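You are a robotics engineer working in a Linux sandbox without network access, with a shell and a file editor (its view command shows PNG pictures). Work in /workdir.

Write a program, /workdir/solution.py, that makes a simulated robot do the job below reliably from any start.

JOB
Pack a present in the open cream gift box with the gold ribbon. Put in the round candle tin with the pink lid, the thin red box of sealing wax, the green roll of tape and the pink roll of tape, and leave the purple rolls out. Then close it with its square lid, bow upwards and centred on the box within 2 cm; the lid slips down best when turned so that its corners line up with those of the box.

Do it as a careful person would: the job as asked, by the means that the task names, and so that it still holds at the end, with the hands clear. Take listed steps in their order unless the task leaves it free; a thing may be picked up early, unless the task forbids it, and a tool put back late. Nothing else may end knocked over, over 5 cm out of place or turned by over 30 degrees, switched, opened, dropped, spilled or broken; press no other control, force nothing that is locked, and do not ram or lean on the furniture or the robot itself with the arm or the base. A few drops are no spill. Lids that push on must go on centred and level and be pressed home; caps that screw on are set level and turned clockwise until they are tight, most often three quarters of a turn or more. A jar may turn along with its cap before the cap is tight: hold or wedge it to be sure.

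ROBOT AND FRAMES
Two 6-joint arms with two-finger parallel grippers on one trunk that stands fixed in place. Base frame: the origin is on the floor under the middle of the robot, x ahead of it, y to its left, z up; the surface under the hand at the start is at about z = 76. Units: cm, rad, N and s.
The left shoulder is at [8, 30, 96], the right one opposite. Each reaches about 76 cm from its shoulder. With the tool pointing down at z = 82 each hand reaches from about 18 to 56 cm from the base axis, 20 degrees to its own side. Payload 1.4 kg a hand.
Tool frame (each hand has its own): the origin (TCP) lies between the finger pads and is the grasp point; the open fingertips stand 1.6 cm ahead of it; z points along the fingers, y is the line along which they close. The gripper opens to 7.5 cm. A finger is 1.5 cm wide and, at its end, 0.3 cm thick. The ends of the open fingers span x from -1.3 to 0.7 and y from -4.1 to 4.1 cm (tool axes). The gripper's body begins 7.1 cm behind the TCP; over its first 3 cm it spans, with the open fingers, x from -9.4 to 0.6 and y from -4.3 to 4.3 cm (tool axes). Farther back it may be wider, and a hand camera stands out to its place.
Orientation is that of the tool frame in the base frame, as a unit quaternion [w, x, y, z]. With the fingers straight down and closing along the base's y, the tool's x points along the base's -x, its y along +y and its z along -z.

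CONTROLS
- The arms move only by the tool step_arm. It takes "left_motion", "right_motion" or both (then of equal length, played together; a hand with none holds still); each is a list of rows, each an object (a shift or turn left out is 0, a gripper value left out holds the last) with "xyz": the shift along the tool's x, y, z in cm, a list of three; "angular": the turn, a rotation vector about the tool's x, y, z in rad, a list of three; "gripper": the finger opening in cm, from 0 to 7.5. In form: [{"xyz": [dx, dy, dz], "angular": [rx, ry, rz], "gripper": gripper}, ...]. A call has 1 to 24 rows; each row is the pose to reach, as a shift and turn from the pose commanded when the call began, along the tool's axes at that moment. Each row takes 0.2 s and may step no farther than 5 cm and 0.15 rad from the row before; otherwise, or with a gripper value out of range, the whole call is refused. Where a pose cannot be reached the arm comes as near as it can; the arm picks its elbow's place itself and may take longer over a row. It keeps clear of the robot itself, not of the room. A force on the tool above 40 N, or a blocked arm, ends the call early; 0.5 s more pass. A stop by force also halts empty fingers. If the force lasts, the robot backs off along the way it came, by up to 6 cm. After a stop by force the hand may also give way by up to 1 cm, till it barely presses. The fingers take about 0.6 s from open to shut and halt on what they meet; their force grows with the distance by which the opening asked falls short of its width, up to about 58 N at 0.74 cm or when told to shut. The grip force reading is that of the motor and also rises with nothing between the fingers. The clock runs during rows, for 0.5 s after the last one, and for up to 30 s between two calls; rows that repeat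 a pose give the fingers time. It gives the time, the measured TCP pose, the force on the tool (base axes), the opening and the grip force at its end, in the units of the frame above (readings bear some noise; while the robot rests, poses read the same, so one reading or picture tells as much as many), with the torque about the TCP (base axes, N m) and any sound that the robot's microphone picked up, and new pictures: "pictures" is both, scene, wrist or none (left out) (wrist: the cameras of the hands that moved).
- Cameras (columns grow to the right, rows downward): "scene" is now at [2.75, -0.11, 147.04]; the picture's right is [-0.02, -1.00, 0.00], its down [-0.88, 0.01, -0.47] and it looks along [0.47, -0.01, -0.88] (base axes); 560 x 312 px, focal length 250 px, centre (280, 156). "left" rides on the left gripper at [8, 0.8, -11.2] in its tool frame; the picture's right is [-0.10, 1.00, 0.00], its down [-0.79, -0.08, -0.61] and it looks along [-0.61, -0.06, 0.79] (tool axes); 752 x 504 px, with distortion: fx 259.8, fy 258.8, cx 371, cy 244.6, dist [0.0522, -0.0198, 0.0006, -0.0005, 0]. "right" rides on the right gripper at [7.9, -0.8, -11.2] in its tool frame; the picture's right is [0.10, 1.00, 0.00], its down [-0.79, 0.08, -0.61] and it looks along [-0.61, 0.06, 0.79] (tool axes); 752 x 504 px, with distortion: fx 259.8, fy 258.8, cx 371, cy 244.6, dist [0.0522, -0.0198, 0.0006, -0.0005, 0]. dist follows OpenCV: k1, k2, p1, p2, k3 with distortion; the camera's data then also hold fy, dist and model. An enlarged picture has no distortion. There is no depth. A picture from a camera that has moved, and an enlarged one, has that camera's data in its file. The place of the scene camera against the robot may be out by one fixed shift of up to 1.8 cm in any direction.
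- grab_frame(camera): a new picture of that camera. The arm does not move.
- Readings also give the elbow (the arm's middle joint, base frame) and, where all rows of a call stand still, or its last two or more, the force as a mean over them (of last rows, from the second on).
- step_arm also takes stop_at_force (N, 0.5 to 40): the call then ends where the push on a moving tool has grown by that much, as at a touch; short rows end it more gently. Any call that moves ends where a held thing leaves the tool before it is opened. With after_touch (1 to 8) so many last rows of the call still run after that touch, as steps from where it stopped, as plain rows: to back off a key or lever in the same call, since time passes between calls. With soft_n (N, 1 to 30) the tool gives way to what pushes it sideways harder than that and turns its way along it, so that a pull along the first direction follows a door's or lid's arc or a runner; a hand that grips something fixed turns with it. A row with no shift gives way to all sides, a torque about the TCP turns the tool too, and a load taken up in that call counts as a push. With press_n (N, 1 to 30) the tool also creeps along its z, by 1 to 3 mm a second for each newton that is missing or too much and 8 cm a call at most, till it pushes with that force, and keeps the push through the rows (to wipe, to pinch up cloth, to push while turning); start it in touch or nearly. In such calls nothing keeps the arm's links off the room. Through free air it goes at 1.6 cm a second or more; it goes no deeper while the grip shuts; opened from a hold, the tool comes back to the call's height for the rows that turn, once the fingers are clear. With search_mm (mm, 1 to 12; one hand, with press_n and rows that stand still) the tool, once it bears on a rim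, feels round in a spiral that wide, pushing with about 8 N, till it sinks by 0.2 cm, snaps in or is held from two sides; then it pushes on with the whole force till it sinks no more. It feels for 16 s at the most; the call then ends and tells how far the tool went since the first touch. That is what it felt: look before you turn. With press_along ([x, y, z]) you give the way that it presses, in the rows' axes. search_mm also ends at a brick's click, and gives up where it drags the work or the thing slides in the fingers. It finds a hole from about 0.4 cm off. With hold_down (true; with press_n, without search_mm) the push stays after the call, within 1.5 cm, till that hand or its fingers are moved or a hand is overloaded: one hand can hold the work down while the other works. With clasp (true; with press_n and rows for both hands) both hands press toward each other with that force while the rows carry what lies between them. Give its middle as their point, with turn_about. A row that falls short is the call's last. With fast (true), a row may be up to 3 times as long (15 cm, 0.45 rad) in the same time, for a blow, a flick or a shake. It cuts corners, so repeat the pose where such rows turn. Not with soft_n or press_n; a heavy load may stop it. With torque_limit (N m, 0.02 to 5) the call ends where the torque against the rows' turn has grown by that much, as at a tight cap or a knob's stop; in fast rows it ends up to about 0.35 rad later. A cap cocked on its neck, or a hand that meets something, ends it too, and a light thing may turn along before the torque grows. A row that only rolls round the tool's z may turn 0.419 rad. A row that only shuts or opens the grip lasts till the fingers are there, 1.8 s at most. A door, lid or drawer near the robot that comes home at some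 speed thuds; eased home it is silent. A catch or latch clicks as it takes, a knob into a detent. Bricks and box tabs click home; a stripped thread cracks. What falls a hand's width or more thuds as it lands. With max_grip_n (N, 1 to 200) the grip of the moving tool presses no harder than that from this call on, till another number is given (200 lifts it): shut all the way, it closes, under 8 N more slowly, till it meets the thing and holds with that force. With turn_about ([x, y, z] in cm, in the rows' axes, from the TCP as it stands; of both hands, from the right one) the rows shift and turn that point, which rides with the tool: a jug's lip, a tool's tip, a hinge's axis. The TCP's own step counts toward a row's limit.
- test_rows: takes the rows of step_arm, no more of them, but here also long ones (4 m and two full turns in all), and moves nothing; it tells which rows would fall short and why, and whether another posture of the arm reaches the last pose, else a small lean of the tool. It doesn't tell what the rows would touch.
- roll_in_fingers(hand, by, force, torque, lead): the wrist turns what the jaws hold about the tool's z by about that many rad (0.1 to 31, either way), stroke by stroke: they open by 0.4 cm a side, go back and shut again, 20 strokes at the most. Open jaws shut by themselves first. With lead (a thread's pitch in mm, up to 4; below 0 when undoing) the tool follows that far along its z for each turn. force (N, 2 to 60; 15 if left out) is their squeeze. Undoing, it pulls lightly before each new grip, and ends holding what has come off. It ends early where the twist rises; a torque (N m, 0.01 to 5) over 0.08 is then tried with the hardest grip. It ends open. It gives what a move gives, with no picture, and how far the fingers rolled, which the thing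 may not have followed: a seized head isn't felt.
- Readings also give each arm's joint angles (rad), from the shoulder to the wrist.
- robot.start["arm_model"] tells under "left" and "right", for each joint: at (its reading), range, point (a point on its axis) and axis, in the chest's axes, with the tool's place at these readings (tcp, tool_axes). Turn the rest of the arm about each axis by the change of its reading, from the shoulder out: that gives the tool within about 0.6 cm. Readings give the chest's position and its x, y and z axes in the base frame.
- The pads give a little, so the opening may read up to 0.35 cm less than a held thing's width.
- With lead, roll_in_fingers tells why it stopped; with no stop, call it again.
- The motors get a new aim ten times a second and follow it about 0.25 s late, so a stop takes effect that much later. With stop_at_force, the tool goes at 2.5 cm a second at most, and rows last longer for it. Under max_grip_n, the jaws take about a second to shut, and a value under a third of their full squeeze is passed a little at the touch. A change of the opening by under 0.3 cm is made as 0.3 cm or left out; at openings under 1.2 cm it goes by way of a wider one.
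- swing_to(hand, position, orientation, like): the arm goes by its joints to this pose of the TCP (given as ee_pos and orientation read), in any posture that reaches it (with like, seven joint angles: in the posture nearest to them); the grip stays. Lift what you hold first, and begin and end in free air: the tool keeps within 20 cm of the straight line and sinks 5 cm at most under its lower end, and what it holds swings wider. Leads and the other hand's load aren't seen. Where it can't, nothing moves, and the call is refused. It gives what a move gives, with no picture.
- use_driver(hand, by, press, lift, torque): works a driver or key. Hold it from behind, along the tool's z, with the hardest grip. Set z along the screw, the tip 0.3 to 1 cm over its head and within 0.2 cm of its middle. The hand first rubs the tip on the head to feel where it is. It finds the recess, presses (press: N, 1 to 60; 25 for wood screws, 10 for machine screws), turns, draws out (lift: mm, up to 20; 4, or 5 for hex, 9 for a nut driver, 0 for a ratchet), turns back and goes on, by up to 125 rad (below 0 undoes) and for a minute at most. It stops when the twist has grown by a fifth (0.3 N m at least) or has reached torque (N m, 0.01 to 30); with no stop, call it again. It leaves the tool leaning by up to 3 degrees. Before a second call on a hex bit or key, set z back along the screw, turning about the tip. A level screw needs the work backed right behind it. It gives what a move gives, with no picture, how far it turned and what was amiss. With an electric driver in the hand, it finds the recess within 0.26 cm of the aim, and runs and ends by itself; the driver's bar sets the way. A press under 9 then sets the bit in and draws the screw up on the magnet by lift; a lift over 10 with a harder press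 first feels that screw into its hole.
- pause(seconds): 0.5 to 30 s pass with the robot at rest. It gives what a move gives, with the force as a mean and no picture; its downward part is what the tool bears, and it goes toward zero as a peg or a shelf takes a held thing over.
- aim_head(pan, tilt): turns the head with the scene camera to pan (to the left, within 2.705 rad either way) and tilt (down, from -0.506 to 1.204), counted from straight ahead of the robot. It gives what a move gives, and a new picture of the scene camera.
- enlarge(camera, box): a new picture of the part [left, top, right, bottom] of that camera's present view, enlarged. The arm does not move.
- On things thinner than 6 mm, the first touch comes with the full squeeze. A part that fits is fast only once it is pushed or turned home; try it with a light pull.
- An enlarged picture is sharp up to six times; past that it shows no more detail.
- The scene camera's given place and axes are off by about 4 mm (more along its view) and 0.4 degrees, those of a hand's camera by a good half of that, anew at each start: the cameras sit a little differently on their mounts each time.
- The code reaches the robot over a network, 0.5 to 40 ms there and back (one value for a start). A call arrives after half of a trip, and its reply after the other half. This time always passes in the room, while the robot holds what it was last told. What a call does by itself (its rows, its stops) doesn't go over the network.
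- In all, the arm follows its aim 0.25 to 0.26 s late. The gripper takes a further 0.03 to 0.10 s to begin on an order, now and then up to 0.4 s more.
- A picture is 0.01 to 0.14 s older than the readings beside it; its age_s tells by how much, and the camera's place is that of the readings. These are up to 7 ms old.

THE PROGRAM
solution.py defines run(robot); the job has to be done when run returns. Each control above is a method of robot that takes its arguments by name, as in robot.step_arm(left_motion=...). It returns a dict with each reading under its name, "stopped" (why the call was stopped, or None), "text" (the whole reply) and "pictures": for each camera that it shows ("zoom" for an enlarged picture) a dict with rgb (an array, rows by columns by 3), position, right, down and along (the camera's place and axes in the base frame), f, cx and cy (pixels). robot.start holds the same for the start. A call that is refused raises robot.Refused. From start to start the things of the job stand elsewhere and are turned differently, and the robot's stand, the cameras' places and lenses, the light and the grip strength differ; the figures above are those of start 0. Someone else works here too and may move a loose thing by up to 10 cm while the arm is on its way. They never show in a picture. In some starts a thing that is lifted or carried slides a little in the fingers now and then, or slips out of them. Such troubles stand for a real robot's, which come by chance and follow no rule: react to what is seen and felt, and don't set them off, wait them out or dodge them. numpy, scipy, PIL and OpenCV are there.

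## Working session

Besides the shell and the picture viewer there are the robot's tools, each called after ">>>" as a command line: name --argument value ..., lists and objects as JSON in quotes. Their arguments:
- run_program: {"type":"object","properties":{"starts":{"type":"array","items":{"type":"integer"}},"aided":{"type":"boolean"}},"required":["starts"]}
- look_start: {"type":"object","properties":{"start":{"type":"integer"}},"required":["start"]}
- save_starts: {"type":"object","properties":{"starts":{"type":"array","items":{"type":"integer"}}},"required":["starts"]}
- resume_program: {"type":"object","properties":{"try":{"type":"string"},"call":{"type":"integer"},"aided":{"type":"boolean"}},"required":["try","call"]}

Start 0 reads:
time: 0.0
left_ee_pos: [39.74, 30.01, 88.52]
left_orientation: [0.001, 0.004, 1.0, 0.002]
left_contact_force: [0.3, -0.1, -0.6]
left_ft_torque: [0.02, 0.0, 0.0]
left_opening: 7.5
left_finger_force: 0.1
left_joint angles: [0.002, 0.466, 0.0, 1.627, 1.047, 1.574, -0.005]
left_elbow: [19.91, 30.01, 119.58]
right_ee_pos: [39.88, -29.98, 88.45]
right_orientation: [0.004, -0.004, 1.0, -0.003]
right_contact_force: [-0.5, -0.4, -0.3]
right_ft_torque: [-0.03, -0.01, 0.02]
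right_opening: 7.5
right_finger_force: 0.2
right_joint angles: [0.005, 0.468, 0.0, 1.627, 1.04, 1.578, -0.003]
right_elbow: [19.9, -29.93, 119.6]
chest position: [-0.01, -0.01, 95.98]
chest axes: [[1.0, 0.0, 0.0], [0.0, 1.0, 0.0], [0.0, 0.0, 1.0]]
head pan, tilt: [-0.016, 1.08]
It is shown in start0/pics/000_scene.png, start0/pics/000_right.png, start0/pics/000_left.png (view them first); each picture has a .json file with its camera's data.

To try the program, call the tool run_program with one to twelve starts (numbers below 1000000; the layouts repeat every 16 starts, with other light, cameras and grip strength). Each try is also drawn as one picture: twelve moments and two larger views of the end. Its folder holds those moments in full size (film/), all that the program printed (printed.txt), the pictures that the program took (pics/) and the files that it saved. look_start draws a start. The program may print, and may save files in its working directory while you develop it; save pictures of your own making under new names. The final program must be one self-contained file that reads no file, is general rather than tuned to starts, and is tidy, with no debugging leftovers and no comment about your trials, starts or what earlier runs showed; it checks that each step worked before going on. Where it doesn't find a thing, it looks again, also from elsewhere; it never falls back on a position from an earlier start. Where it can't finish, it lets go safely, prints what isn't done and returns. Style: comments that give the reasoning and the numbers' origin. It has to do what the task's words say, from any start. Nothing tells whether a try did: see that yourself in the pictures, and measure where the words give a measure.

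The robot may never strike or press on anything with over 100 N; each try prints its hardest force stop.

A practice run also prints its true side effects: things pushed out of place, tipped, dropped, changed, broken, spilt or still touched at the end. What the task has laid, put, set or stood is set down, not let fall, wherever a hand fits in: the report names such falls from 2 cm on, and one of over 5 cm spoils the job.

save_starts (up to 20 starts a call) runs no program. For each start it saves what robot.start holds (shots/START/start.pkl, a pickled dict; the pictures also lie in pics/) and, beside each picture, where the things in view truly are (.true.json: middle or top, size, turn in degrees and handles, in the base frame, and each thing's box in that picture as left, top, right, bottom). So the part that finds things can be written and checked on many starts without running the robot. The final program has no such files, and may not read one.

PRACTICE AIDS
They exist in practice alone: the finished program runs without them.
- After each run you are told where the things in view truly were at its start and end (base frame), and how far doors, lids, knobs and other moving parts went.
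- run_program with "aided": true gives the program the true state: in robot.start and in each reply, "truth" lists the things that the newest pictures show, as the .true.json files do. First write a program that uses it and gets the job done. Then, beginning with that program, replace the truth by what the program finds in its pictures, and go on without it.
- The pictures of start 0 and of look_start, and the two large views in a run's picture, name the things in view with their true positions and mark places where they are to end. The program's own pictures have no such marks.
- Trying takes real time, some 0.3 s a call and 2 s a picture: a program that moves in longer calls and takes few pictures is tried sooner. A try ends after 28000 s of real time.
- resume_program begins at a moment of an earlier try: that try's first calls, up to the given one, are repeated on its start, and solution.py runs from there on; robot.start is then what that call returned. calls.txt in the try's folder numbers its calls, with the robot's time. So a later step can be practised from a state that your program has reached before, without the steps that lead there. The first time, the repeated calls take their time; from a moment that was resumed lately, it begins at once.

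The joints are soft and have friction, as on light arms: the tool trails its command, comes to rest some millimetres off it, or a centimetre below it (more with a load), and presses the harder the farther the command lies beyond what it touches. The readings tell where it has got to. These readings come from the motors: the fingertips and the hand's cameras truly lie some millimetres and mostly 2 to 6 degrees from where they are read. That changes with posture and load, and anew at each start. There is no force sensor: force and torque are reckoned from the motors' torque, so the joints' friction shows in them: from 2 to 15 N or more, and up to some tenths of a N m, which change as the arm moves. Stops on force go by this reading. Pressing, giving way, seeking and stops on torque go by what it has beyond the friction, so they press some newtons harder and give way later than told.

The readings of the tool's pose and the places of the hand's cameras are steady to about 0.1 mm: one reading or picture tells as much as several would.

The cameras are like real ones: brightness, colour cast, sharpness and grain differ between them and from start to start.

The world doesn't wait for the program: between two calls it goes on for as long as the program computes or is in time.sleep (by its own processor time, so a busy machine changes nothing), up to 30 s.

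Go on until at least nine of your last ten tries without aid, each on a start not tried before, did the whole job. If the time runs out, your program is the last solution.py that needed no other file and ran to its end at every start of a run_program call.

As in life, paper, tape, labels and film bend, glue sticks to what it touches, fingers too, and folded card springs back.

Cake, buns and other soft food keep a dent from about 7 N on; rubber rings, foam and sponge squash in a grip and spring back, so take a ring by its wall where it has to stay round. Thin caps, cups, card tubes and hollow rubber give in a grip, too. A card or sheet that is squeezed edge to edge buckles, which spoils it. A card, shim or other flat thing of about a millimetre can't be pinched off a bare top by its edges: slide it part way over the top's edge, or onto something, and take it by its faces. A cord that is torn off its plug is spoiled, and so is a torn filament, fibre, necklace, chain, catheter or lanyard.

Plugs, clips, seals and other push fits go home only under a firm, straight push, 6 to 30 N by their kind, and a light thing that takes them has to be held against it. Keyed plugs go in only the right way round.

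```bash
cd /workdir; ls -laR . | head -50; cat start0/pics/*.json; nproc; free -g; python3 -c "import numpy, scipy, cv2, PIL; print(numpy.__version__, scipy.__version__, cv2.__version__, PIL.__version__)"; python3 --version
```

```text
.:
total 16
drwxr-xr-x  4 agent agent 4096 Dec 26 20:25 .
drwxr-xr-x 22 root  root  4096 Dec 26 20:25 ..
drwxr-xr-x  2 agent agent 4096 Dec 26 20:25 pics
drwxr-xr-x  3 agent agent 4096 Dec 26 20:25 start0

./pics:
total 8
drwxr-xr-x 2 agent agent 4096 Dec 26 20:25 .
drwxr-xr-x 4 agent agent 4096 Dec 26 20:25 ..

./start0:
total 12
drwxr-xr-x 3 agent agent 4096 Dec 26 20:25 .
drwxr-xr-x 4 agent agent 4096 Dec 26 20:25 ..
drwxr-xr-x 2 agent agent 4096 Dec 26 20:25 pics

./start0/pics:
total 1220
drwxr-xr-x 2 agent agent   4096 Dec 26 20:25 .
drwxr-xr-x 3 agent agent   4096 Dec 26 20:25 ..
-rw-r--r-- 1 agent agent    273 Jan  1  1970 000_left.json
-rw-r--r-- 1 agent agent 476910 Jan  1  1970 000_left.png
-rw-r--r-- 1 agent agent    276 Jan  1  1970 000_right.json
-rw-r--r-- 1 agent agent 489594 Jan  1  1970 000_right.png
-rw-r--r-- 1 agent agent    196 Jan  1  1970 000_scene.json
-rw-r--r-- 1 agent agent 256537 Jan  1  1970 000_scene.png
{"position": [31.8, 30.89, 99.72], "right": [0.1047, 0.9945, 0.0037], "down": [0.7853, -0.085, 0.6133], "along": [0.6103, -0.0613, -0.7898], "f": 259.8, "cx": 371.0, "cy": 244.6, "fy": 258.8, "dist": [0.0522, -0.0198, 0.0006, -0.0005, 0], "model": "radial", "age_s": 0.044}{"position": [31.91, -30.73, 99.69], "right": [-0.1063, 0.9943, -0.0082], "down": [0.7826, 0.0888, 0.6162], "along": [0.6134, 0.0591, -0.7875], "f": 259.8, "cx": 371.0, "cy": 244.6, "fy": 258.8, "dist": [0.0522, -0.0198, 0.0006, -0.0005, 0], "model": "radial", "age_s": 0.043}{"position": [2.75, -0.11, 147.04], "right": [-0.0153, -0.9999, 0.0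], "down": [-0.8822, 0.0135, -0.4707], "along": [0.4706, -0.0072, -0.8823], "f": 249.5, "cx": 280.0, "cy": 156.0, "age_s": 0.022}2
               total        used        free      shared  buff/cache   available
Mem:               3           0           3           0           0           3
Swap:              0           0           0
2.3.5 1.16.1 4.12.0 12.3.0
Python 3.13.15
```

View /workdir/start0/pics/000_scene.png

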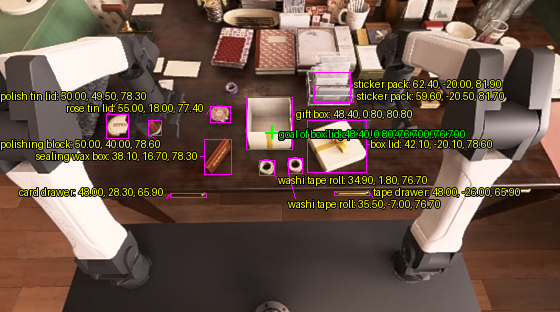

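View /workdir/start0/pics/000_left.png

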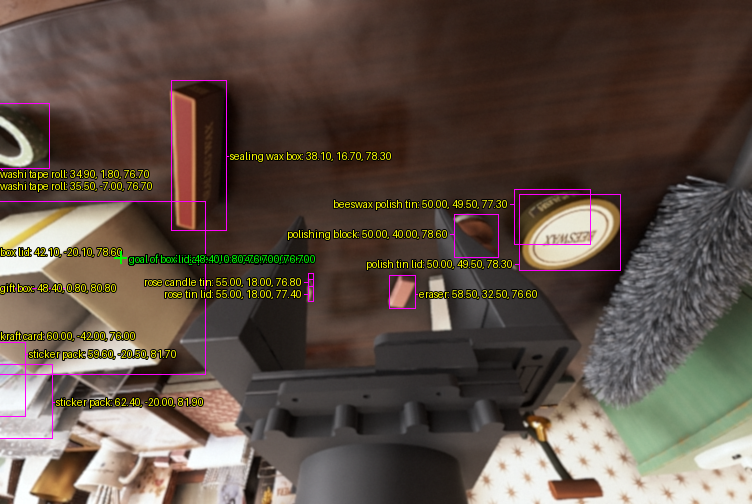

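View /workdir/start0/pics/000_right.png

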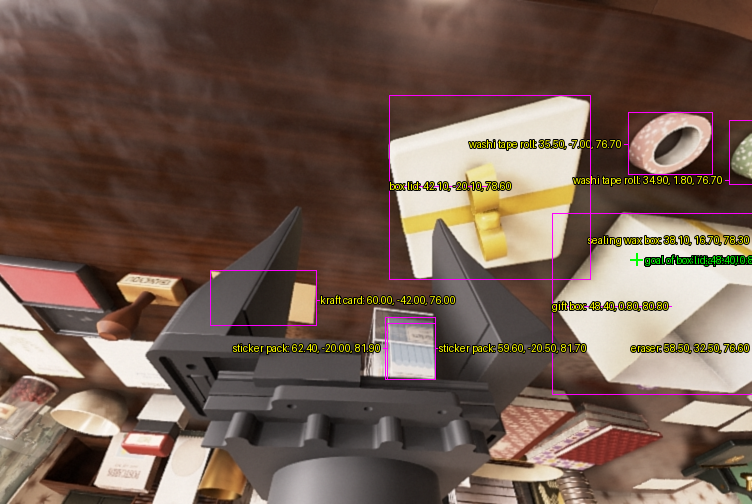

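>>> save_starts --starts '[0,1,2,3,4,5,6,7,8,9,10,11,12,13,14,15]'

```text
shots/0: start.pkl, pics/000_scene.true.json, pics/000_right.true.json, pics/000_left.true.json
shots/1: start.pkl, pics/000_scene.true.json, pics/000_right.true.json, pics/000_left.true.json
shots/2: start.pkl, pics/000_scene.true.json, pics/000_right.true.json, pics/000_left.true.json
shots/3: start.pkl, pics/000_scene.true.json, pics/000_right.true.json, pics/000_left.true.json
shots/4: start.pkl, pics/000_scene.true.json, pics/000_right.true.json, pics/000_left.true.json
shots/5: start.pkl, pics/000_scene.true.json, pics/000_right.true.json, pics/000_left.true.json
shots/6: start.pkl, pics/000_scene.true.json, pics/000_right.true.json, pics/000_left.true.json
shots/7: start.pkl, pics/000_scene.true.json, pics/000_right.true.json, pics/000_left.true.json
shots/8: start.pkl, pics/000_scene.true.json, pics/000_right.true.json, pics/000_left.true.json
shots/9: start.pkl, pics/000_scene.true.json, pics/000_right.true.json, pics/000_left.true.json
shots/10: start.pkl, pics/000_scene.true.json, pics/000_right.true.json, pics/000_left.true.json
shots/11: start.pkl, pics/000_scene.true.json, pics/000_right.true.json, pics/000_left.true.json
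shots/12: start.pkl, pics/000_scene.true.json, pics/000_right.true.json, pics/000_left.true.json
shots/13: start.pkl, pics/000_scene.true.json, pics/000_right.true.json, pics/000_left.true.json
shots/14: start.pkl, pics/000_scene.true.json, pics/000_right.true.json, pics/000_left.true.json
shots/15: start.pkl, pics/000_scene.true.json, pics/000_right.true.json, pics/000_left.true.json
```

>>> look_start --start 1

```text
time: 0.0
left_ee_pos: [39.77, 29.99, 88.59]
left_orientation: [0.001, 0.004, 1.0, 0.004]
left_contact_force: [0.0, 0.0, 0.0]
left_ft_torque: [0.02, -0.03, -0.03]
left_opening: 7.5
left_finger_force: 0.1
left_joint angles: [0.005, 0.466, 0.0, 1.625, 1.047, 1.578, -0.005]
left_elbow: [19.89, 29.89, 119.59]
right_ee_pos: [39.93, -30.33, 88.5]
right_orientation: [0.005, 0.001, 1.0, -0.004]
right_contact_force: [0.7, -0.5, 0.0]
right_ft_torque: [-0.01, -0.03, 0.02]
right_opening: 7.5
right_finger_force: 0.1
right_joint angles: [-0.005, 0.466, 0.0, 1.627, 1.038, 1.58, -0.003]
right_elbow: [19.89, -30.09, 119.61]
chest position: [0.0, 0.01, 96.0]
chest axes: [[1.0, 0.0, 0.0], [0.0, 1.0, 0.0], [0.0, 0.0, 1.0]]
head pan, tilt: [-0.145, 0.915]
pictures: runs/002_start1/pics/000_scene.png, runs/002_start1/pics/000_right.png, runs/002_start1/pics/000_left.png
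```

```bash
cd /workdir; ls -R shots/0 runs; cat shots/0/pics/000_scene.true.json | python3 -m json.tool | head -400 | tr -d ' \n'; echo; python3 -c "
import pickle
s=pickle.load(open('shots/0/start.pkl','rb'))
for k,v in s.items():
    if k=='pictures':
        for c,p in v.items():
            print(c,{a:(b if a!='rgb' else b.shape) for a,b in p.items()})
    else: print(k,repr(v))
"
```

```text
runs:
002_start1

runs/002_start1:
pics

runs/002_start1/pics:
000_left.json
000_left.png
000_right.json
000_right.png
000_scene.json
000_scene.png

shots/0:
pics
start.pkl

shots/0/pics:
000_left.json
000_left.png
000_left.true.json
000_right.json
000_right.png
000_right.true.json
000_scene.json
000_scene.png
000_scene.true.json
{"time_s":0.0,"things":[{"name":"rosecandletin","centre":[55.0,18.0,76.8],"size":[6.3,6.3,1.7],"yaw":-90.0,"tilt":0,"foot_top_z":[76.0,77.7]},{"name":"giftbox","centre":[48.4,0.8,80.8],"size":[13.1,13.1,9.7],"yaw":-90.0,"tilt":0,"foot_top_z":[76.0,85.7],"box":[246,97,292,149]},{"name":"sealingwaxbox","centre":[38.1,16.7,78.3],"size":[1.4,10.8,4.6],"yaw":61.0,"tilt":0,"foot_top_z":[76.0,80.6],"box":[204,139,231,174]},{"name":"washitaperoll","centre":[34.9,1.8,76.7],"size":[4.4,4.2,1.5],"yaw":8.0,"tilt":0,"foot_top_z":[76.0,77.5],"box":[259,160,274,175]},{"name":"washitaperoll","centre":[35.5,-7.0,76.7],"size":[4.4,4.2,1.5],"yaw":-22.0,"tilt":0,"foot_top_z":[76.0,77.5],"box":[288,158,302,173]},{"name":"boxlid","centre":[42.1,-20.1,78.6],"size":[13.9,13.9,5.2],"yaw":-159.0,"tilt":0,"foot_top_z":[76.0,81.2],"box":[307,120,366,172]},{"name":"polishingblock","centre":[50.0,40.0,78.6],"size":[5.0,5.0,5.2],"yaw":-90.0,"tilt":0,"foot_top_z":[76.0,81.2],"box":[148,120,161,135]},{"name":"rosetinlid","centre":[55.0,18.0,77.4],"size":[6.7,6.7,0.8],"yaw":-90.0,"tilt":0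,"foot_top_z":[77.0,77.8],"box":[210,106,230,122]},{"name":"eraser","centre":[58.5,32.5,76.6],"size":[5.2,2.1,1.2],"yaw":-20.0,"tilt":0,"foot_top_z":[76.0,77.2]},{"name":"stickerpack","centre":[59.6,-20.5,81.7],"size":[11.0,0.2,10.8],"yaw":-90.0,"tilt":12,"foot_top_z":[76.4,87.0],"box":[314,85,353,102]},{"name":"carddrawer","centre":[48.0,28.3,65.9],"handles":[[29.5,28.3,67.2]],"moves":"slides","axis":[-1.0,0.0,0.0],"now":0.0,"shut_open":[0.0,30.0],"box":[170,193,206,197]},{"name":"polishtinlid","centre":[50.0,49.5,78.3],"size":[8.8,8.8,0.9],"yaw":-90.0,"tilt":0,"foot_top_z":[77.9,78.8],"box":[106,114,128,138]},{"name":"tapedrawer","centre":[48.0,-26.0,65.9],"handles":[[29.5,-26.0,67.2]],"moves":"slides","axis":[-1.0,0.0,0.0],"now":0.0,"shut_open":[0.0,30.0],"box":[334,191,369,195]},{"name":"beeswaxpolishtin","centre":[50.0,49.5,77.3],"size":[8.0,8.0,2.6],"yaw":-90.0,"tilt":0,"foot_top_z":[76.0,78.6]},{"name":"stickerpack","centre":[62.4,-20.0,81.9],"size":[11.0,0.2,11.2],"yaw":-90.0,"tilt":12,"foot_top_z":[76.4,87.4],"box":[313,72,350,101]},{"name":"kraftcard","centre":[60.0,-42.0,76.0],"size":[12.7,7.6,0.1],"yaw":-93.0,"tilt":0,"foot_top_z":[76.0,76.1]}]}
stopped None
text 'time: 0.0\nleft_ee_pos: [39.74, 30.01, 88.52]\nleft_orientation: [0.001, 0.004, 1.0, 0.002]\nleft_contact_force: [0.3, -0.1, -0.6]\nleft_ft_torque: [0.02, 0.0, 0.0]\nleft_opening: 7.5\nleft_finger_force: 0.1\nleft_joint angles: [0.002, 0.466, 0.0, 1.627, 1.047, 1.574, -0.005]\nleft_elbow: [19.91, 30.01, 119.58]\nright_ee_pos: [39.88, -29.98, 88.45]\nright_orientation: [0.004, -0.004, 1.0, -0.003]\nright_contact_force: [-0.5, -0.4, -0.3]\nright_ft_torque: [-0.03, -0.01, 0.02]\nright_opening: 7.5\nright_finger_force: 0.2\nright_joint angles: [0.005, 0.468, 0.0, 1.627, 1.04, 1.578, -0.003]\nright_elbow: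 [19.9, -29.93, 119.6]\nchest position: [-0.01, -0.01, 95.98]\nchest axes: [[1.0, 0.0, 0.0], [0.0, 1.0, 0.0], [0.0, 0.0, 1.0]]\nhead pan, tilt: [-0.016, 1.08]'
time 0.0
left_ee_pos [39.74, 30.01, 88.52]
left_orientation [0.001, 0.004, 1.0, 0.002]
left_contact_force [0.3, -0.1, -0.6]
left_ft_torque [0.02, 0.0, 0.0]
left_opening 7.5
left_finger_force 0.1
left_joint angles [0.002, 0.466, 0.0, 1.627, 1.047, 1.574, -0.005]
left_elbow [19.91, 30.01, 119.58]
right_ee_pos [39.88, -29.98, 88.45]
right_orientation [0.004, -0.004, 1.0, -0.003]
right_contact_force [-0.5, -0.4, -0.3]
right_ft_torque [-0.03, -0.01, 0.02]
right_opening 7.5
right_finger_force 0.2
right_joint angles [0.005, 0.468, 0.0, 1.627, 1.04, 1.578, -0.003]
right_elbow [19.9, -29.93, 119.6]
chest position [-0.01, -0.01, 95.98]
chest axes [[1.0, 0.0, 0.0], [0.0, 1.0, 0.0], [0.0, 0.0, 1.0]]
head pan, tilt [-0.016, 1.08]
scene {'position': array([ 2.7500e+00, -1.1000e-01,  1.4704e+02]), 'right': array([-0.0153, -0.9999,  0.    ]), 'down': array([-0.8822,  0.0135, -0.4707]), 'along': array([ 0.4706, -0.0072, -0.8823]), 'f': 249.5, 'cx': 280.0, 'cy': 156.0, 'age_s': 0.022, 'rgb': (312, 560, 3)}
right {'position': array([ 31.91, -30.73,  99.69]), 'right': array([-0.1063,  0.9943, -0.0082]), 'down': array([0.7826, 0.0888, 0.6162]), 'along': array([ 0.6134,  0.0591, -0.7875]), 'f': 259.8, 'cx': 371.0, 'cy': 244.6, 'fy': 258.8, 'dist': array([ 0.0522, -0.0198,  0.0006, -0.0005,  0.    ]), 'model': 'radial', 'age_s': 0.043, 'rgb': (504, 752, 3)}
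left {'position': array([31.8 , 30.89, 99.72]), 'right': array([0.1047, 0.9945, 0.0037]), 'down': array([ 0.7853, -0.085 ,  0.6133]), 'along': array([ 0.6103, -0.0613, -0.7898]), 'f': 259.8, 'cx': 371.0, 'cy': 244.6, 'fy': 258.8, 'dist': array([ 0.0522, -0.0198,  0.0006, -0.0005,  0.    ]), 'model': 'radial', 'age_s': 0.044, 'rgb': (504, 752, 3)}
arm_model {'left': {'at': [0.00227, 0.46583, 0.0, 1.62665, 1.04667, 1.57446, -0.00524], 'range': [[-2.58309, 3.01942], [-1.53589, 2.05949], [0.0, 0.0], [0.03491, 3.05433], [-1.53589, 1.53589], [0.03491, 3.10669], [-2.05949, 2.05949]], 'point': [[6.0, 30.0, -4.09], [8.0, 29.99, 0.0], [8.0, 29.99, 0.0], [19.86, 29.96, 23.59], [44.09, 29.91, 16.58], [48.06, 29.9, 9.19], [44.12, 29.92, 5.65]], 'axis': [[0.0, 0.0, -1.0], [0.0023, 1.0, 0.0], [0.0, 0.0, 0.0], [0.0023, 1.0, 0.0], [0.0023, 1.0, 0.0], [1.0, -0.0023, 0.0024], [-0.0024, -0.0037, 1.0]], 'slides': [False, False, False, False, False, False, False], 'tcp': [39.75, 30.0, -7.46], 'tool_axes': [[-1.0, 0.0076, -0.0024], [0.0076, 1.0, 0.0037], [0.0024, 0.0037, -1.0]]}, 'right': {'at': [0.00489, 0.4674, 0.0, 1.627, 1.04039, 1.5783, -0.00401], 'range': [[-2.58309, 3.01942], [-1.53589, 2.05949], [0.0, 0.0], [0.03491, 3.05433], [-1.53589, 1.53589], [0.03491, 3.10669], [-2.05949, 2.05949]], 'point': [[6.0, -30.0, -4.09], [8.0, -29.99, 0.0], [8.0, -29.99, 0.0], [19.9, -29.93, 23.57], [44.11, -29.81, 16.51], [48.11, -29.79, 9.14], [44.19, -29.84, 5.58]], 'axis': [[0.0, 0.0, 1.0], [-0.0049, 1.0, 0.0], [0.0, 0.0, 0.0], [-0.0049, 1.0, 0.0], [-0.0049, 1.0, 0.0], [-1.0, -0.0049, -0.0067], [0.0067, -0.0074, -1.0]], 'slides': [False, False, False, False, False, False, False], 'tcp': [39.87, -29.98, -7.55], 'tool_axes': [[-0.9999, -0.0089, -0.0067], [-0.0088, 0.9999, -0.0075], [0.0067, -0.0074, -1.0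]]}}
```

View /workdir/runs/002_start1/pics/000_scene.png

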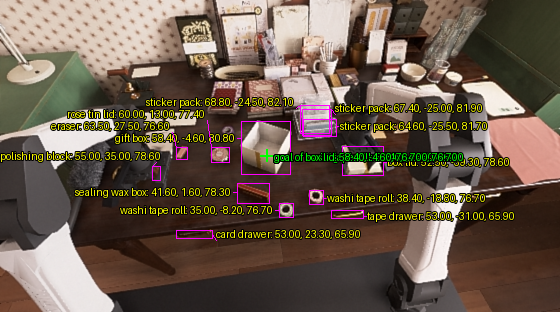

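```bash
cd /workdir; cat > tab.py <<'E'
import json,pickle,sys
for s in range(16):
    th={}
    for c in ('scene','left','right'):
        for t in json.load(open(f'shots/{s}/pics/000_{c}.true.json'))['things']:
            th[(t['name'],tuple(t.get('centre',t.get('top',[0]))))]=t
    st=pickle.load(open(f'shots/{s}/start.pkl','rb'))
    print('---',s,st['head pan, tilt'],st['scene']['position'] if 'scene' in st else st['pictures']['scene']['position'],st['left_ee_pos'],st['right_ee_pos'])
    for k,t in sorted(th.items()):
        if any(w in k[0] for w in ('rose','gift','wax box','washi','box lid')):
            print('  ',t['name'],t['centre'],t['size'],t['yaw'],t['tilt'],t['foot_top_z'])
E
python3 tab.py
python3 - <<'E'
from PIL import Image
for g in range(2):
    im=Image.new('RGB',(560*3,312*3))
    for i in range(8):
        s=g*8+i
        im.paste(Image.open(f'/workdir/shots/{s}/pics/000_scene.png'),((i%3)*560,(i//3)*312))
    im.save(f'/workdir/pics/m{g}.png')
E
```

```text
--- 0 [-0.016, 1.08] [ 2.7500e+00 -1.1000e-01  1.4704e+02] [39.74, 30.01, 88.52] [39.88, -29.98, 88.45]
   box lid [42.1, -20.1, 78.6] [13.9, 13.9, 5.2] -159.0 0 [76.0, 81.2]
   gift box [48.4, 0.8, 80.8] [13.1, 13.1, 9.7] -90.0 0 [76.0, 85.7]
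   rose candle tin [55.0, 18.0, 76.8] [6.3, 6.3, 1.7] -90.0 0 [76.0, 77.7]
   rose tin lid [55.0, 18.0, 77.4] [6.7, 6.7, 0.8] -90.0 0 [77.0, 77.8]
   sealing wax box [38.1, 16.7, 78.3] [1.4, 10.8, 4.6] 61.0 0 [76.0, 80.6]
   washi tape roll [34.9, 1.8, 76.7] [4.4, 4.2, 1.5] 8.0 0 [76.0, 77.5]
   washi tape roll [35.5, -7.0, 76.7] [4.4, 4.2, 1.5] -22.0 0 [76.0, 77.5]
--- 1 [-0.145, 0.915] [  3.96  -1.25 148.38] [39.77, 29.99, 88.59] [39.93, -30.33, 88.5]
   box lid [52.5, -39.3, 78.6] [13.9, 13.9, 5.2] -92.0 0 [76.0, 81.2]
   gift box [58.4, -4.6, 80.8] [13.1, 13.1, 9.7] 59.0 0 [76.0, 85.7]
   rose candle tin [60.0, 13.0, 76.8] [6.3, 6.3, 1.7] -90.0 0 [76.0, 77.7]
   rose tin lid [60.0, 13.0, 77.4] [6.7, 6.7, 0.8] -90.0 0 [77.0, 77.8]
   sealing wax box [41.6, 1.6, 78.3] [1.4, 10.8, 4.6] 151.0 0 [76.0, 80.6]
   washi tape roll [35.0, -8.2, 76.7] [4.4, 4.2, 1.5] 160.0 0 [76.0, 77.5]
   washi tape roll [38.4, -18.8, 76.7] [4.4, 4.2, 1.5] 74.0 0 [76.0, 77.5]
--- 2 [0.257, 1.189] [  1.59   1.62 146.3 ] [39.66, 29.98, 88.55] [39.71, -29.98, 88.48]
   box lid [32.8, -21.7, 78.6] [13.9, 13.9, 5.2] 82.0 0 [76.0, 81.2]
   gift box [49.2, 0.3, 80.8] [13.1, 13.1, 9.7] -152.0 0 [76.0, 85.7]
   rose candle tin [50.0, 18.0, 76.8] [6.3, 6.3, 1.7] -90.0 0 [76.0, 77.7]
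   rose tin lid [50.0, 18.0, 77.4] [6.7, 6.7, 0.8] -90.0 0 [77.0, 77.8]
   sealing wax box [27.0, 26.1, 78.3] [1.4, 10.8, 4.6] -154.0 0 [76.0, 80.6]
   washi tape roll [27.0, -2.1, 76.7] [4.4, 4.2, 1.5] 34.0 0 [76.0, 77.5]
   washi tape roll [28.4, 11.6, 76.7] [4.4, 4.2, 1.5] 37.0 0 [76.0, 77.5]
--- 3 [-0.353, 0.951] [  3.26  -2.88 148.05] [39.31, 30.11, 89.06] [39.69, -29.93, 88.44]
   box lid [45.0, -42.1, 78.6] [13.9, 13.9, 5.2] 80.0 0 [76.0, 81.2]
   gift box [53.2, -6.9, 80.8] [13.1, 13.1, 9.7] -114.0 0 [76.0, 85.7]
   rose candle tin [55.0, 13.0, 76.8] [6.3, 6.3, 1.7] -90.0 0 [76.0, 77.7]
   rose tin lid [55.0, 13.0, 77.4] [6.7, 6.7, 0.8] -90.0 0 [77.0, 77.8]
   sealing wax box [43.0, 14.5, 78.3] [1.4, 10.8, 4.6] 163.0 0 [76.0, 80.6]
   washi tape roll [31.2, 11.6, 76.7] [4.4, 4.2, 1.5] -26.0 0 [76.0, 77.5]
   washi tape roll [39.9, -5.1, 76.7] [4.4, 4.2, 1.5] 112.0 0 [76.0, 77.5]
--- 4 [-0.19, 0.983] [  3.39  -1.54 147.79] [39.62, 30.32, 88.5] [39.84, -29.92, 88.44]
   box lid [42.5, -38.1, 78.6] [13.9, 13.9, 5.2] 96.0 0 [76.0, 81.2]
   gift box [48.9, 1.1, 80.8] [13.1, 13.1, 9.7] 97.0 0 [76.0, 85.7]
   rose candle tin [55.0, 13.0, 76.8] [6.3, 6.3, 1.7] -90.0 0 [76.0, 77.7]
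   rose tin lid [55.0, 13.0, 77.4] [6.7, 6.7, 0.8] -90.0 0 [77.0, 77.8]
   sealing wax box [29.8, 19.1, 78.3] [1.4, 10.8, 4.6] -17.0 0 [76.0, 80.6]
   washi tape roll [34.8, -4.8, 76.7] [4.4, 4.2, 1.5] -89.0 0 [76.0, 77.5]
   washi tape roll [43.7, -12.2, 76.7] [4.4, 4.2, 1.5] -11.0 0 [76.0, 77.5]
--- 5 [0.017, 1.037] [3.1100e+00 1.4000e-01 1.4737e+02] [39.75, 29.97, 88.51] [39.59, -30.24, 88.47]
   box lid [40.4, -30.9, 78.6] [13.9, 13.9, 5.2] -124.0 0 [76.0, 81.2]
   gift box [55.3, -7.7, 80.8] [13.1, 13.1, 9.7] -92.0 0 [76.0, 85.7]
   rose candle tin [60.0, 18.0, 76.8] [6.3, 6.3, 1.7] -90.0 0 [76.0, 77.7]
   rose tin lid [60.0, 18.0, 77.4] [6.7, 6.7, 0.8] -90.0 0 [77.0, 77.8]
   sealing wax box [49.5, 20.1, 78.3] [1.4, 10.8, 4.6] 140.0 0 [76.0, 80.6]
   washi tape roll [37.1, 5.0, 76.7] [4.4, 4.2, 1.5] 161.0 0 [76.0, 77.5]
   washi tape roll [44.3, 4.4, 76.7] [4.4, 4.2, 1.5] -21.0 0 [76.0, 77.5]
--- 6 [-0.391, 0.883] [  3.6   -3.37 148.64] [39.68, 30.09, 88.47] [39.94, -29.96, 88.42]
   box lid [46.9, -21.5, 78.6] [13.9, 13.9, 5.2] -74.0 0 [76.0, 81.2]
   gift box [59.9, 0.0, 80.8] [13.1, 13.1, 9.7] 138.0 0 [76.0, 85.7]
   rose candle tin [60.0, 18.0, 76.8] [6.3, 6.3, 1.7] -90.0 0 [76.0, 77.7]
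   rose tin lid [60.0, 18.0, 77.4] [6.7, 6.7, 0.8] -90.0 0 [77.0, 77.8]
   sealing wax box [46.3, 27.6, 78.3] [1.4, 10.8, 4.6] -101.0 0 [76.0, 80.6]
   washi tape roll [37.2, 12.9, 76.7] [4.4, 4.2, 1.5] -71.0 0 [76.0, 77.5]
   washi tape roll [39.3, -2.1, 76.7] [4.4, 4.2, 1.5] -13.0 0 [76.0, 77.5]
--- 7 [0.086, 1.168] [  1.95   0.57 146.43] [39.94, 30.09, 88.52] [39.85, -29.96, 88.46]
   box lid [35.8, -30.4, 78.6] [13.9, 13.9, 5.2] 90.0 0 [76.0, 81.2]
   gift box [42.5, -10.0, 80.8] [13.1, 13.1, 9.7] -29.0 0 [76.0, 85.7]
   rose candle tin [50.0, 13.0, 76.8] [6.3, 6.3, 1.7] -90.0 0 [76.0, 77.7]
   rose tin lid [50.0, 13.0, 77.4] [6.7, 6.7, 0.8] -90.0 0 [77.0, 77.8]
   sealing wax box [29.0, 8.9, 78.3] [1.4, 10.8, 4.6] -34.0 0 [76.0, 80.6]
   washi tape roll [27.1, -14.2, 76.7] [4.4, 4.2, 1.5] -3.0 0 [76.0, 77.5]
   washi tape roll [38.2, 7.0, 76.7] [4.4, 4.2, 1.5] -78.0 0 [76.0, 77.5]
--- 8 [-0.049, 1.047] [  3.01  -0.37 147.28] [39.78, 30.07, 88.53] [39.43, -30.09, 88.46]
   box lid [34.0, -33.2, 78.6] [13.9, 13.9, 5.2] -24.0 0 [76.0, 81.2]
   gift box [39.0, -10.4, 80.8] [13.1, 13.1, 9.7] 53.0 0 [76.0, 85.7]
   rose candle tin [50.0, 13.0, 76.8] [6.3, 6.3, 1.7] -90.0 0 [76.0, 77.7]
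   rose tin lid [50.0, 13.0, 77.4] [6.7, 6.7, 0.8] -90.0 0 [77.0, 77.8]
   sealing wax box [42.1, 16.5, 78.3] [1.4, 10.8, 4.6] -171.0 0 [76.0, 80.6]
   washi tape roll [24.6, 13.2, 76.7] [4.4, 4.2, 1.5] 91.0 0 [76.0, 77.5]
   washi tape roll [25.8, -12.7, 76.7] [4.4, 4.2, 1.5] -68.0 0 [76.0, 77.5]
--- 9 [-0.41, 1.133] [  1.72  -2.75 146.66] [39.8, 30.15, 88.52] [39.88, -30.06, 88.49]
   box lid [46.1, -33.6, 78.6] [13.9, 13.9, 5.2] -166.0 0 [76.0, 81.2]
   gift box [57.9, 2.3, 80.8] [13.1, 13.1, 9.7] -99.0 0 [76.0, 85.7]
   rose tin lid [60.0, 18.0, 77.4] [6.7, 6.7, 0.8] -90.0 0 [77.0, 77.8]
   sealing wax box [46.9, 23.7, 78.3] [1.4, 10.8, 4.6] -85.0 0 [76.0, 80.6]
   washi tape roll [38.5, 4.9, 76.7] [4.4, 4.2, 1.5] -109.0 0 [76.0, 77.5]
   washi tape roll [38.8, -7.6, 76.7] [4.4, 4.2, 1.5] -34.0 0 [76.0, 77.5]
--- 10 [-0.572, 0.99] [  2.19  -4.38 147.74] [39.7, 30.27, 88.55] [39.81, -30.25, 88.46]
   box lid [40.5, -28.9, 78.6] [13.9, 13.9, 5.2] 54.0 0 [76.0, 81.2]
   gift box [52.8, -6.9, 80.8] [13.1, 13.1, 9.7] 96.0 0 [76.0, 85.7]
   rose tin lid [60.0, 13.0, 77.4] [6.7, 6.7, 0.8] -90.0 0 [77.0, 77.8]
   sealing wax box [47.8, 10.7, 78.3] [1.4, 10.8, 4.6] 128.0 0 [76.0, 80.6]
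   washi tape roll [35.5, 4.3, 76.7] [4.4, 4.2, 1.5] 120.0 0 [76.0, 77.5]
   washi tape roll [40.4, -9.5, 76.7] [4.4, 4.2, 1.5] -115.0 0 [76.0, 77.5]
--- 11 [0.194, 1.176] [  1.78   1.25 146.37] [39.73, 30.05, 88.49] [39.74, -30.12, 88.46]
   box lid [39.3, -20.5, 78.6] [13.9, 13.9, 5.2] 92.0 0 [76.0, 81.2]
   gift box [54.1, 3.7, 80.8] [13.1, 13.1, 9.7] -97.0 0 [76.0, 85.7]
   rose candle tin [60.0, 18.0, 76.8] [6.3, 6.3, 1.7] -90.0 0 [76.0, 77.7]
   rose tin lid [60.0, 18.0, 77.4] [6.7, 6.7, 0.8] -90.0 0 [77.0, 77.8]
   sealing wax box [38.1, 16.1, 78.3] [1.4, 10.8, 4.6] -74.0 0 [76.0, 80.6]
   washi tape roll [36.9, -4.8, 76.7] [4.4, 4.2, 1.5] 82.0 0 [76.0, 77.5]
   washi tape roll [48.9, 17.0, 76.7] [4.4, 4.2, 1.5] -87.0 0 [76.0, 77.5]
--- 12 [-0.243, 1.176] [  1.72  -1.56 146.37] [39.72, 29.7, 88.63] [39.85, -30.24, 88.45]
   box lid [33.6, -28.7, 78.6] [13.9, 13.9, 5.2] -110.0 0 [76.0, 81.2]
   gift box [43.5, 2.2, 80.8] [13.1, 13.1, 9.7] -178.0 0 [76.0, 85.7]
   rose candle tin [50.0, 23.0, 76.8] [6.3, 6.3, 1.7] -90.0 0 [76.0, 77.7]
   rose tin lid [50.0, 23.0, 77.4] [6.7, 6.7, 0.8] -90.0 0 [77.0, 77.8]
   sealing wax box [32.8, 28.9, 78.3] [1.4, 10.8, 4.6] -132.0 0 [76.0, 80.6]
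   washi tape roll [31.6, 5.6, 76.7] [4.4, 4.2, 1.5] -40.0 0 [76.0, 77.5]
   washi tape roll [32.7, -1.6, 76.7] [4.4, 4.2, 1.5] 103.0 0 [76.0, 77.5]
--- 13 [-0.068, 1.173] [  1.93  -0.44 146.4 ] [39.36, 29.8, 88.96] [39.64, -29.95, 88.45]
   box lid [36.4, -40.0, 78.6] [13.9, 13.9, 5.2] -43.0 0 [76.0, 81.2]
   gift box [49.4, -1.6, 80.8] [13.1, 13.1, 9.7] 62.0 0 [76.0, 85.7]
   rose candle tin [50.0, 13.0, 76.8] [6.3, 6.3, 1.7] -90.0 0 [76.0, 77.7]
   rose tin lid [50.0, 13.0, 77.4] [6.7, 6.7, 0.8] -90.0 0 [77.0, 77.8]
   sealing wax box [41.0, 21.6, 78.3] [1.4, 10.8, 4.6] -80.0 0 [76.0, 80.6]
   washi tape roll [25.9, -16.7, 76.7] [4.4, 4.2, 1.5] 159.0 0 [76.0, 77.5]
   washi tape roll [34.9, -2.1, 76.7] [4.4, 4.2, 1.5] 44.0 0 [76.0, 77.5]
--- 14 [0.003, 1.119] [2.4300e+00 2.0000e-02 1.4677e+02] [39.82, 30.17, 88.52] [39.46, -30.04, 88.39]
   box lid [50.1, -25.6, 78.6] [13.9, 13.9, 5.2] -108.0 0 [76.0, 81.2]
   gift box [54.5, 1.6, 80.8] [13.1, 13.1, 9.7] 157.0 0 [76.0, 85.7]
   rose candle tin [60.0, 18.0, 76.8] [6.3, 6.3, 1.7] -90.0 0 [76.0, 77.7]
   rose tin lid [60.0, 18.0, 77.4] [6.7, 6.7, 0.8] -90.0 0 [77.0, 77.8]
   sealing wax box [40.0, 23.2, 78.3] [1.4, 10.8, 4.6] -66.0 0 [76.0, 80.6]
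   washi tape roll [36.8, -5.1, 76.7] [4.4, 4.2, 1.5] 71.0 0 [76.0, 77.5]
   washi tape roll [51.9, 14.4, 76.7] [4.4, 4.2, 1.5] 10.0 0 [76.0, 77.5]
--- 15 [-0.159, 0.88] [  4.17  -1.41 148.67] [39.72, 29.99, 88.54] [39.83, -29.82, 88.45]
   box lid [40.6, -26.0, 78.6] [13.9, 13.9, 5.2] 61.0 0 [76.0, 81.2]
   gift box [49.2, 6.5, 80.8] [13.1, 13.1, 9.7] -114.0 0 [76.0, 85.7]
   rose candle tin [55.0, 23.0, 76.8] [6.3, 6.3, 1.7] -90.0 0 [76.0, 77.7]
   rose tin lid [55.0, 23.0, 77.4] [6.7, 6.7, 0.8] -90.0 0 [77.0, 77.8]
   sealing wax box [35.1, 30.6, 78.3] [1.4, 10.8, 4.6] 48.0 0 [76.0, 80.6]
   washi tape roll [32.5, 15.5, 76.7] [4.4, 4.2, 1.5] -165.0 0 [76.0, 77.5]
   washi tape roll [33.4, -10.2, 76.7] [4.4, 4.2, 1.5] -15.0 0 [76.0, 77.5]
```

View /workdir/pics/m0.png

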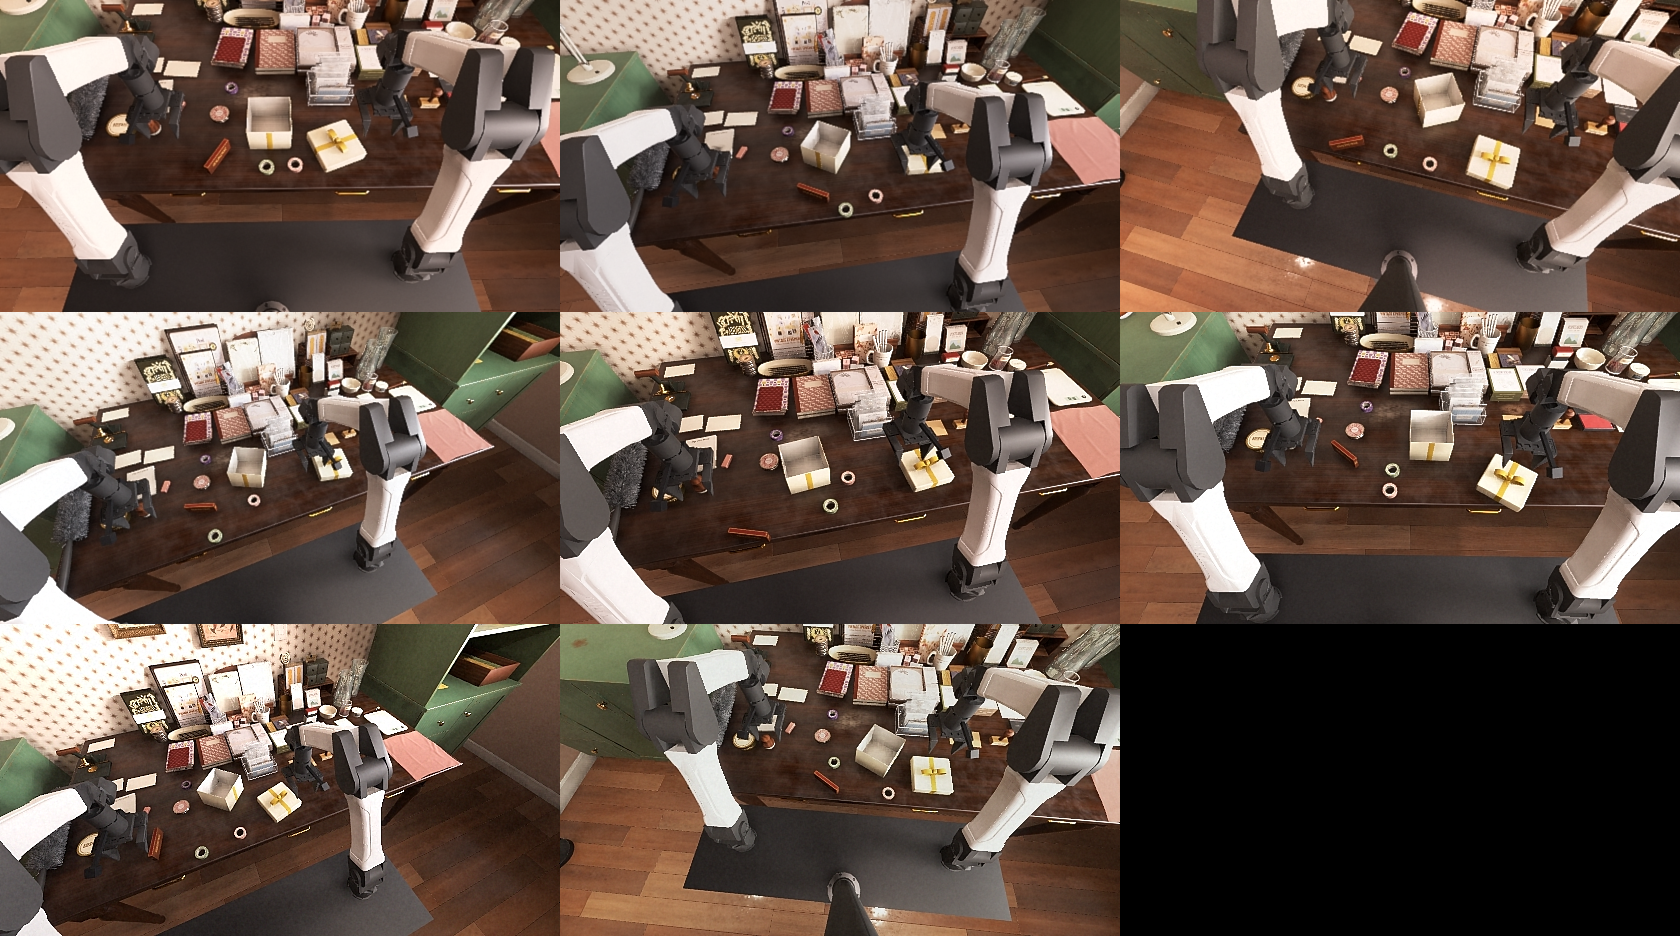

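View /workdir/pics/m1.png

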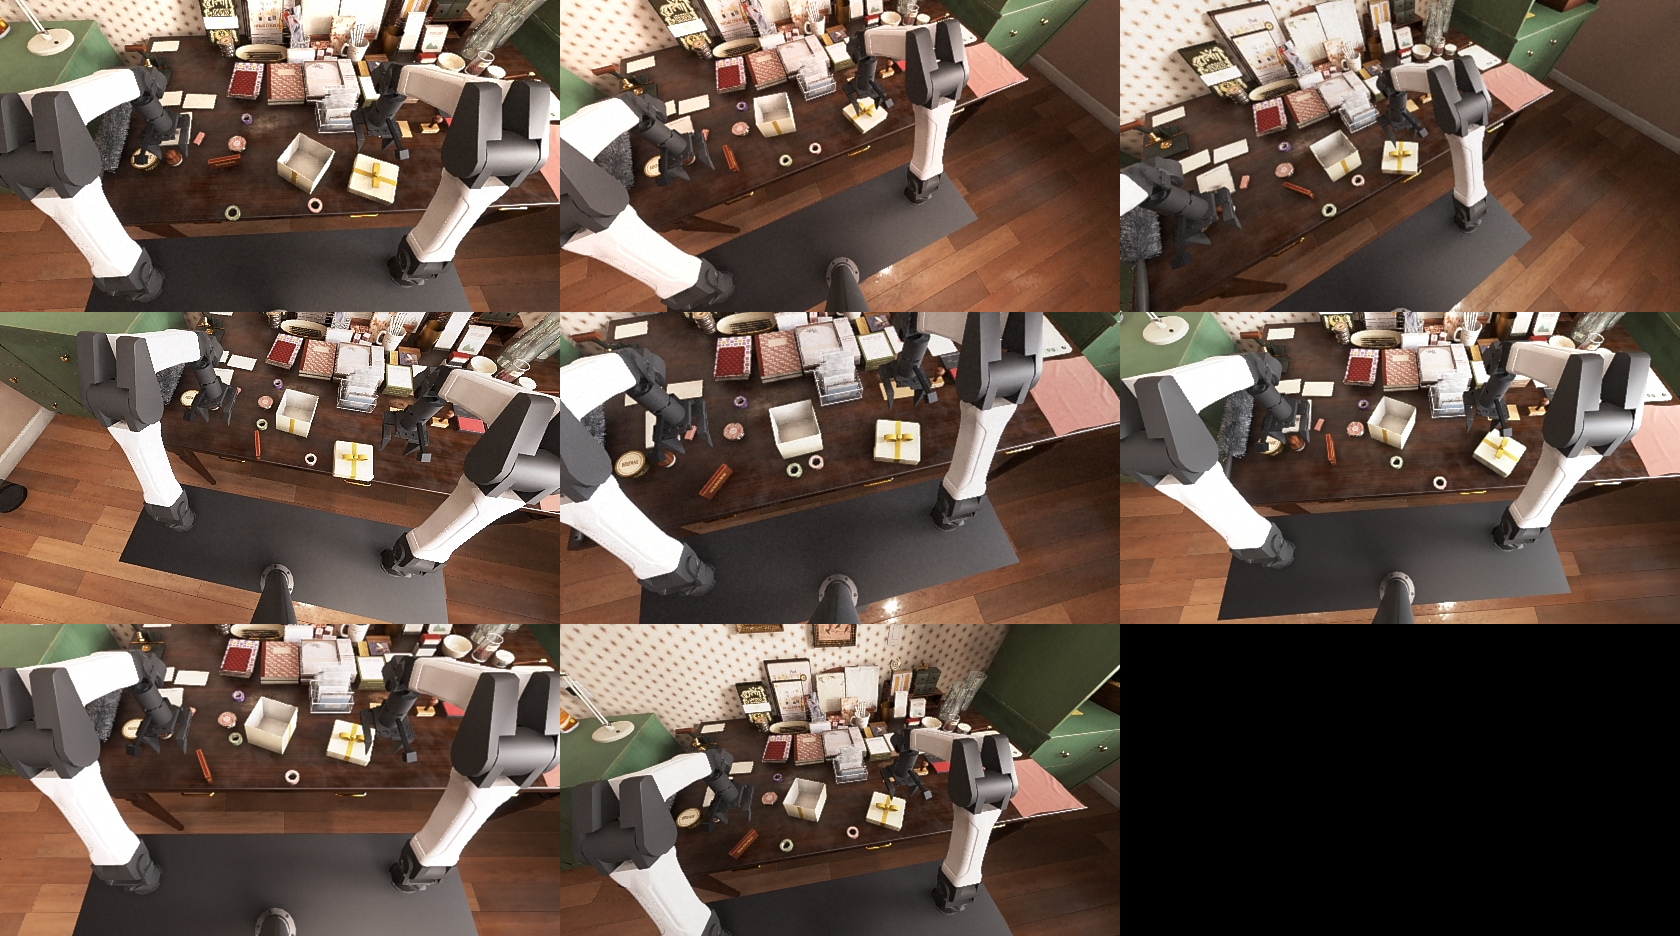

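```bash
cd /workdir; mkdir -p dev; cat > dev/kin.py <<'E'
import numpy as np
from scipy.spatial.transform import Rotation as Rot
def quat_R(q): return Rot.from_quat([q[1],q[2],q[3],q[0]]).as_matrix()
def R_quat(R):
    x,y,z,w=Rot.from_matrix(R).as_quat(); return [float(w),float(x),float(y),float(z)]
def axrot(a,t):
    a=np.asarray(a,float); K=np.array([[0,-a[2],a[1]],[a[2],0,-a[0]],[-a[1],a[0],0]])
    return np.eye(3)+np.sin(t)*K+(1-np.cos(t))*K@K
class Arm:
    def __init__(s,start,side):
        m=start['arm_model'][side]
        s.idx=[i for i,a in enumerate(m['axis']) if np.linalg.norm(a)>0.5]
        C=np.array(start['chest position']); A=np.array(start['chest axes']).T
        s.q0=np.array(m['at'])[s.idx]; s.rng=np.array(m['range'])[s.idx]
        s.pt=np.array(m['point'])[s.idx]@A.T+C
        ax=np.array(m['axis'])[s.idx]@A.T; s.ax=ax/np.linalg.norm(ax,axis=1)[:,None]
        s.p0=A@np.array(m['tcp'])+C
        s.R0=Rot.from_matrix(A@np.array(m['tool_axes']).T).as_matrix()
    def fk(s,q,full=False):
        R=np.eye(3);t=np.zeros(3);P=[];W=[]
        for i in range(6):
            P.append(R@s.pt[i]+t);W.append(R@s.ax[i])
            r=axrot(s.ax[i],q[i]-s.q0[i]); t=t+R@(s.pt[i]-r@s.pt[i]); R=R@r
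        if full: return R@s.p0+t,R@s.R0,np.array(P),np.array(W)
        return R@s.p0+t,R@s.R0
    def ik(s,p,R,q=None,it=40):
        q=(s.q0 if q is None else q).copy()
        for _ in range(it):
            pp,RR,P,W=s.fk(q,True)
            e=np.r_[p-pp,20*Rot.from_matrix(R@RR.T).as_rotvec()]
            if np.abs(e).max()<0.01: break
            J=np.vstack([np.cross(W,pp-P).T,20*W.T])
            d=J.T@np.linalg.solve(J@J.T+1.0*np.eye(6),e)
            d*=min(1,0.5/np.abs(d).max())
            q=np.clip(q+d,s.rng[:,0],s.rng[:,1])
        return q,np.linalg.norm(e)
E
cat > solution.py <<'E'
import numpy as np, pickle
from scipy.spatial.transform import Rotation as Rot
def quat_R(q): return Rot.from_quat([q[1],q[2],q[3],q[0]]).as_matrix()
def R_quat(R):
    x,y,z,w=Rot.from_matrix(R).as_quat(); return [float(w),float(x),float(y),float(z)]
def proj(c,P):
    d=np.asarray(P,float)-c['position']
    return np.array([c['cx']+c['f']*(d@c['right'])/(d@c['along']), c['cy']+c['f']*(d@c['down'])/(d@c['along'])])
LOG=[]
def run(robot):
    s=robot.start
    print(s.keys()); print(s.get('truth'))
    c=s['pictures']['scene']
    def zoom(P,w):
        u,v=proj(c,P)
        r=robot.enlarge(camera='scene',box=[int(u-w),int(v-w*.6),int(u+w),int(v+w*.6)])
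        LOG.append(r); print(r.keys(), {k:(v.shape if k=='rgb' else v) for k,v in r['pictures']['zoom'].items()}); print(r['text'])
    zoom([42.1,-20.1,79],46)
    zoom([48.4,0.8,81],46)
    zoom([55,18,77],46)
    zoom([37,6,77],60)
    zoom([45,0,77],140)
    # right hand held up in the middle, left camera looks at it
    Rd=np.diag([-1.,1,-1])
    def Rz(a): return Rot.from_rotvec([0,0,np.radians(a)]).as_matrix()
    r=robot.swing_to(hand='right',position=[30,-8,105],orientation=R_quat(Rz(90)@Rd)); print(r['text'])
    r=robot.aim_head(pan=-0.2,tilt=0.85); LOG.append(r); c=r['pictures']['scene']
    zoom([30,-8,112],100)
    r=robot.swing_to(hand='right',position=[30,-8,105],orientation=R_quat(Rz(0)@Rd)); print(r['text'])
    zoom([30,-8,112],100)
    pickle.dump(LOG,open('log.pkl','wb'))
E
```

```text
(no output)
```

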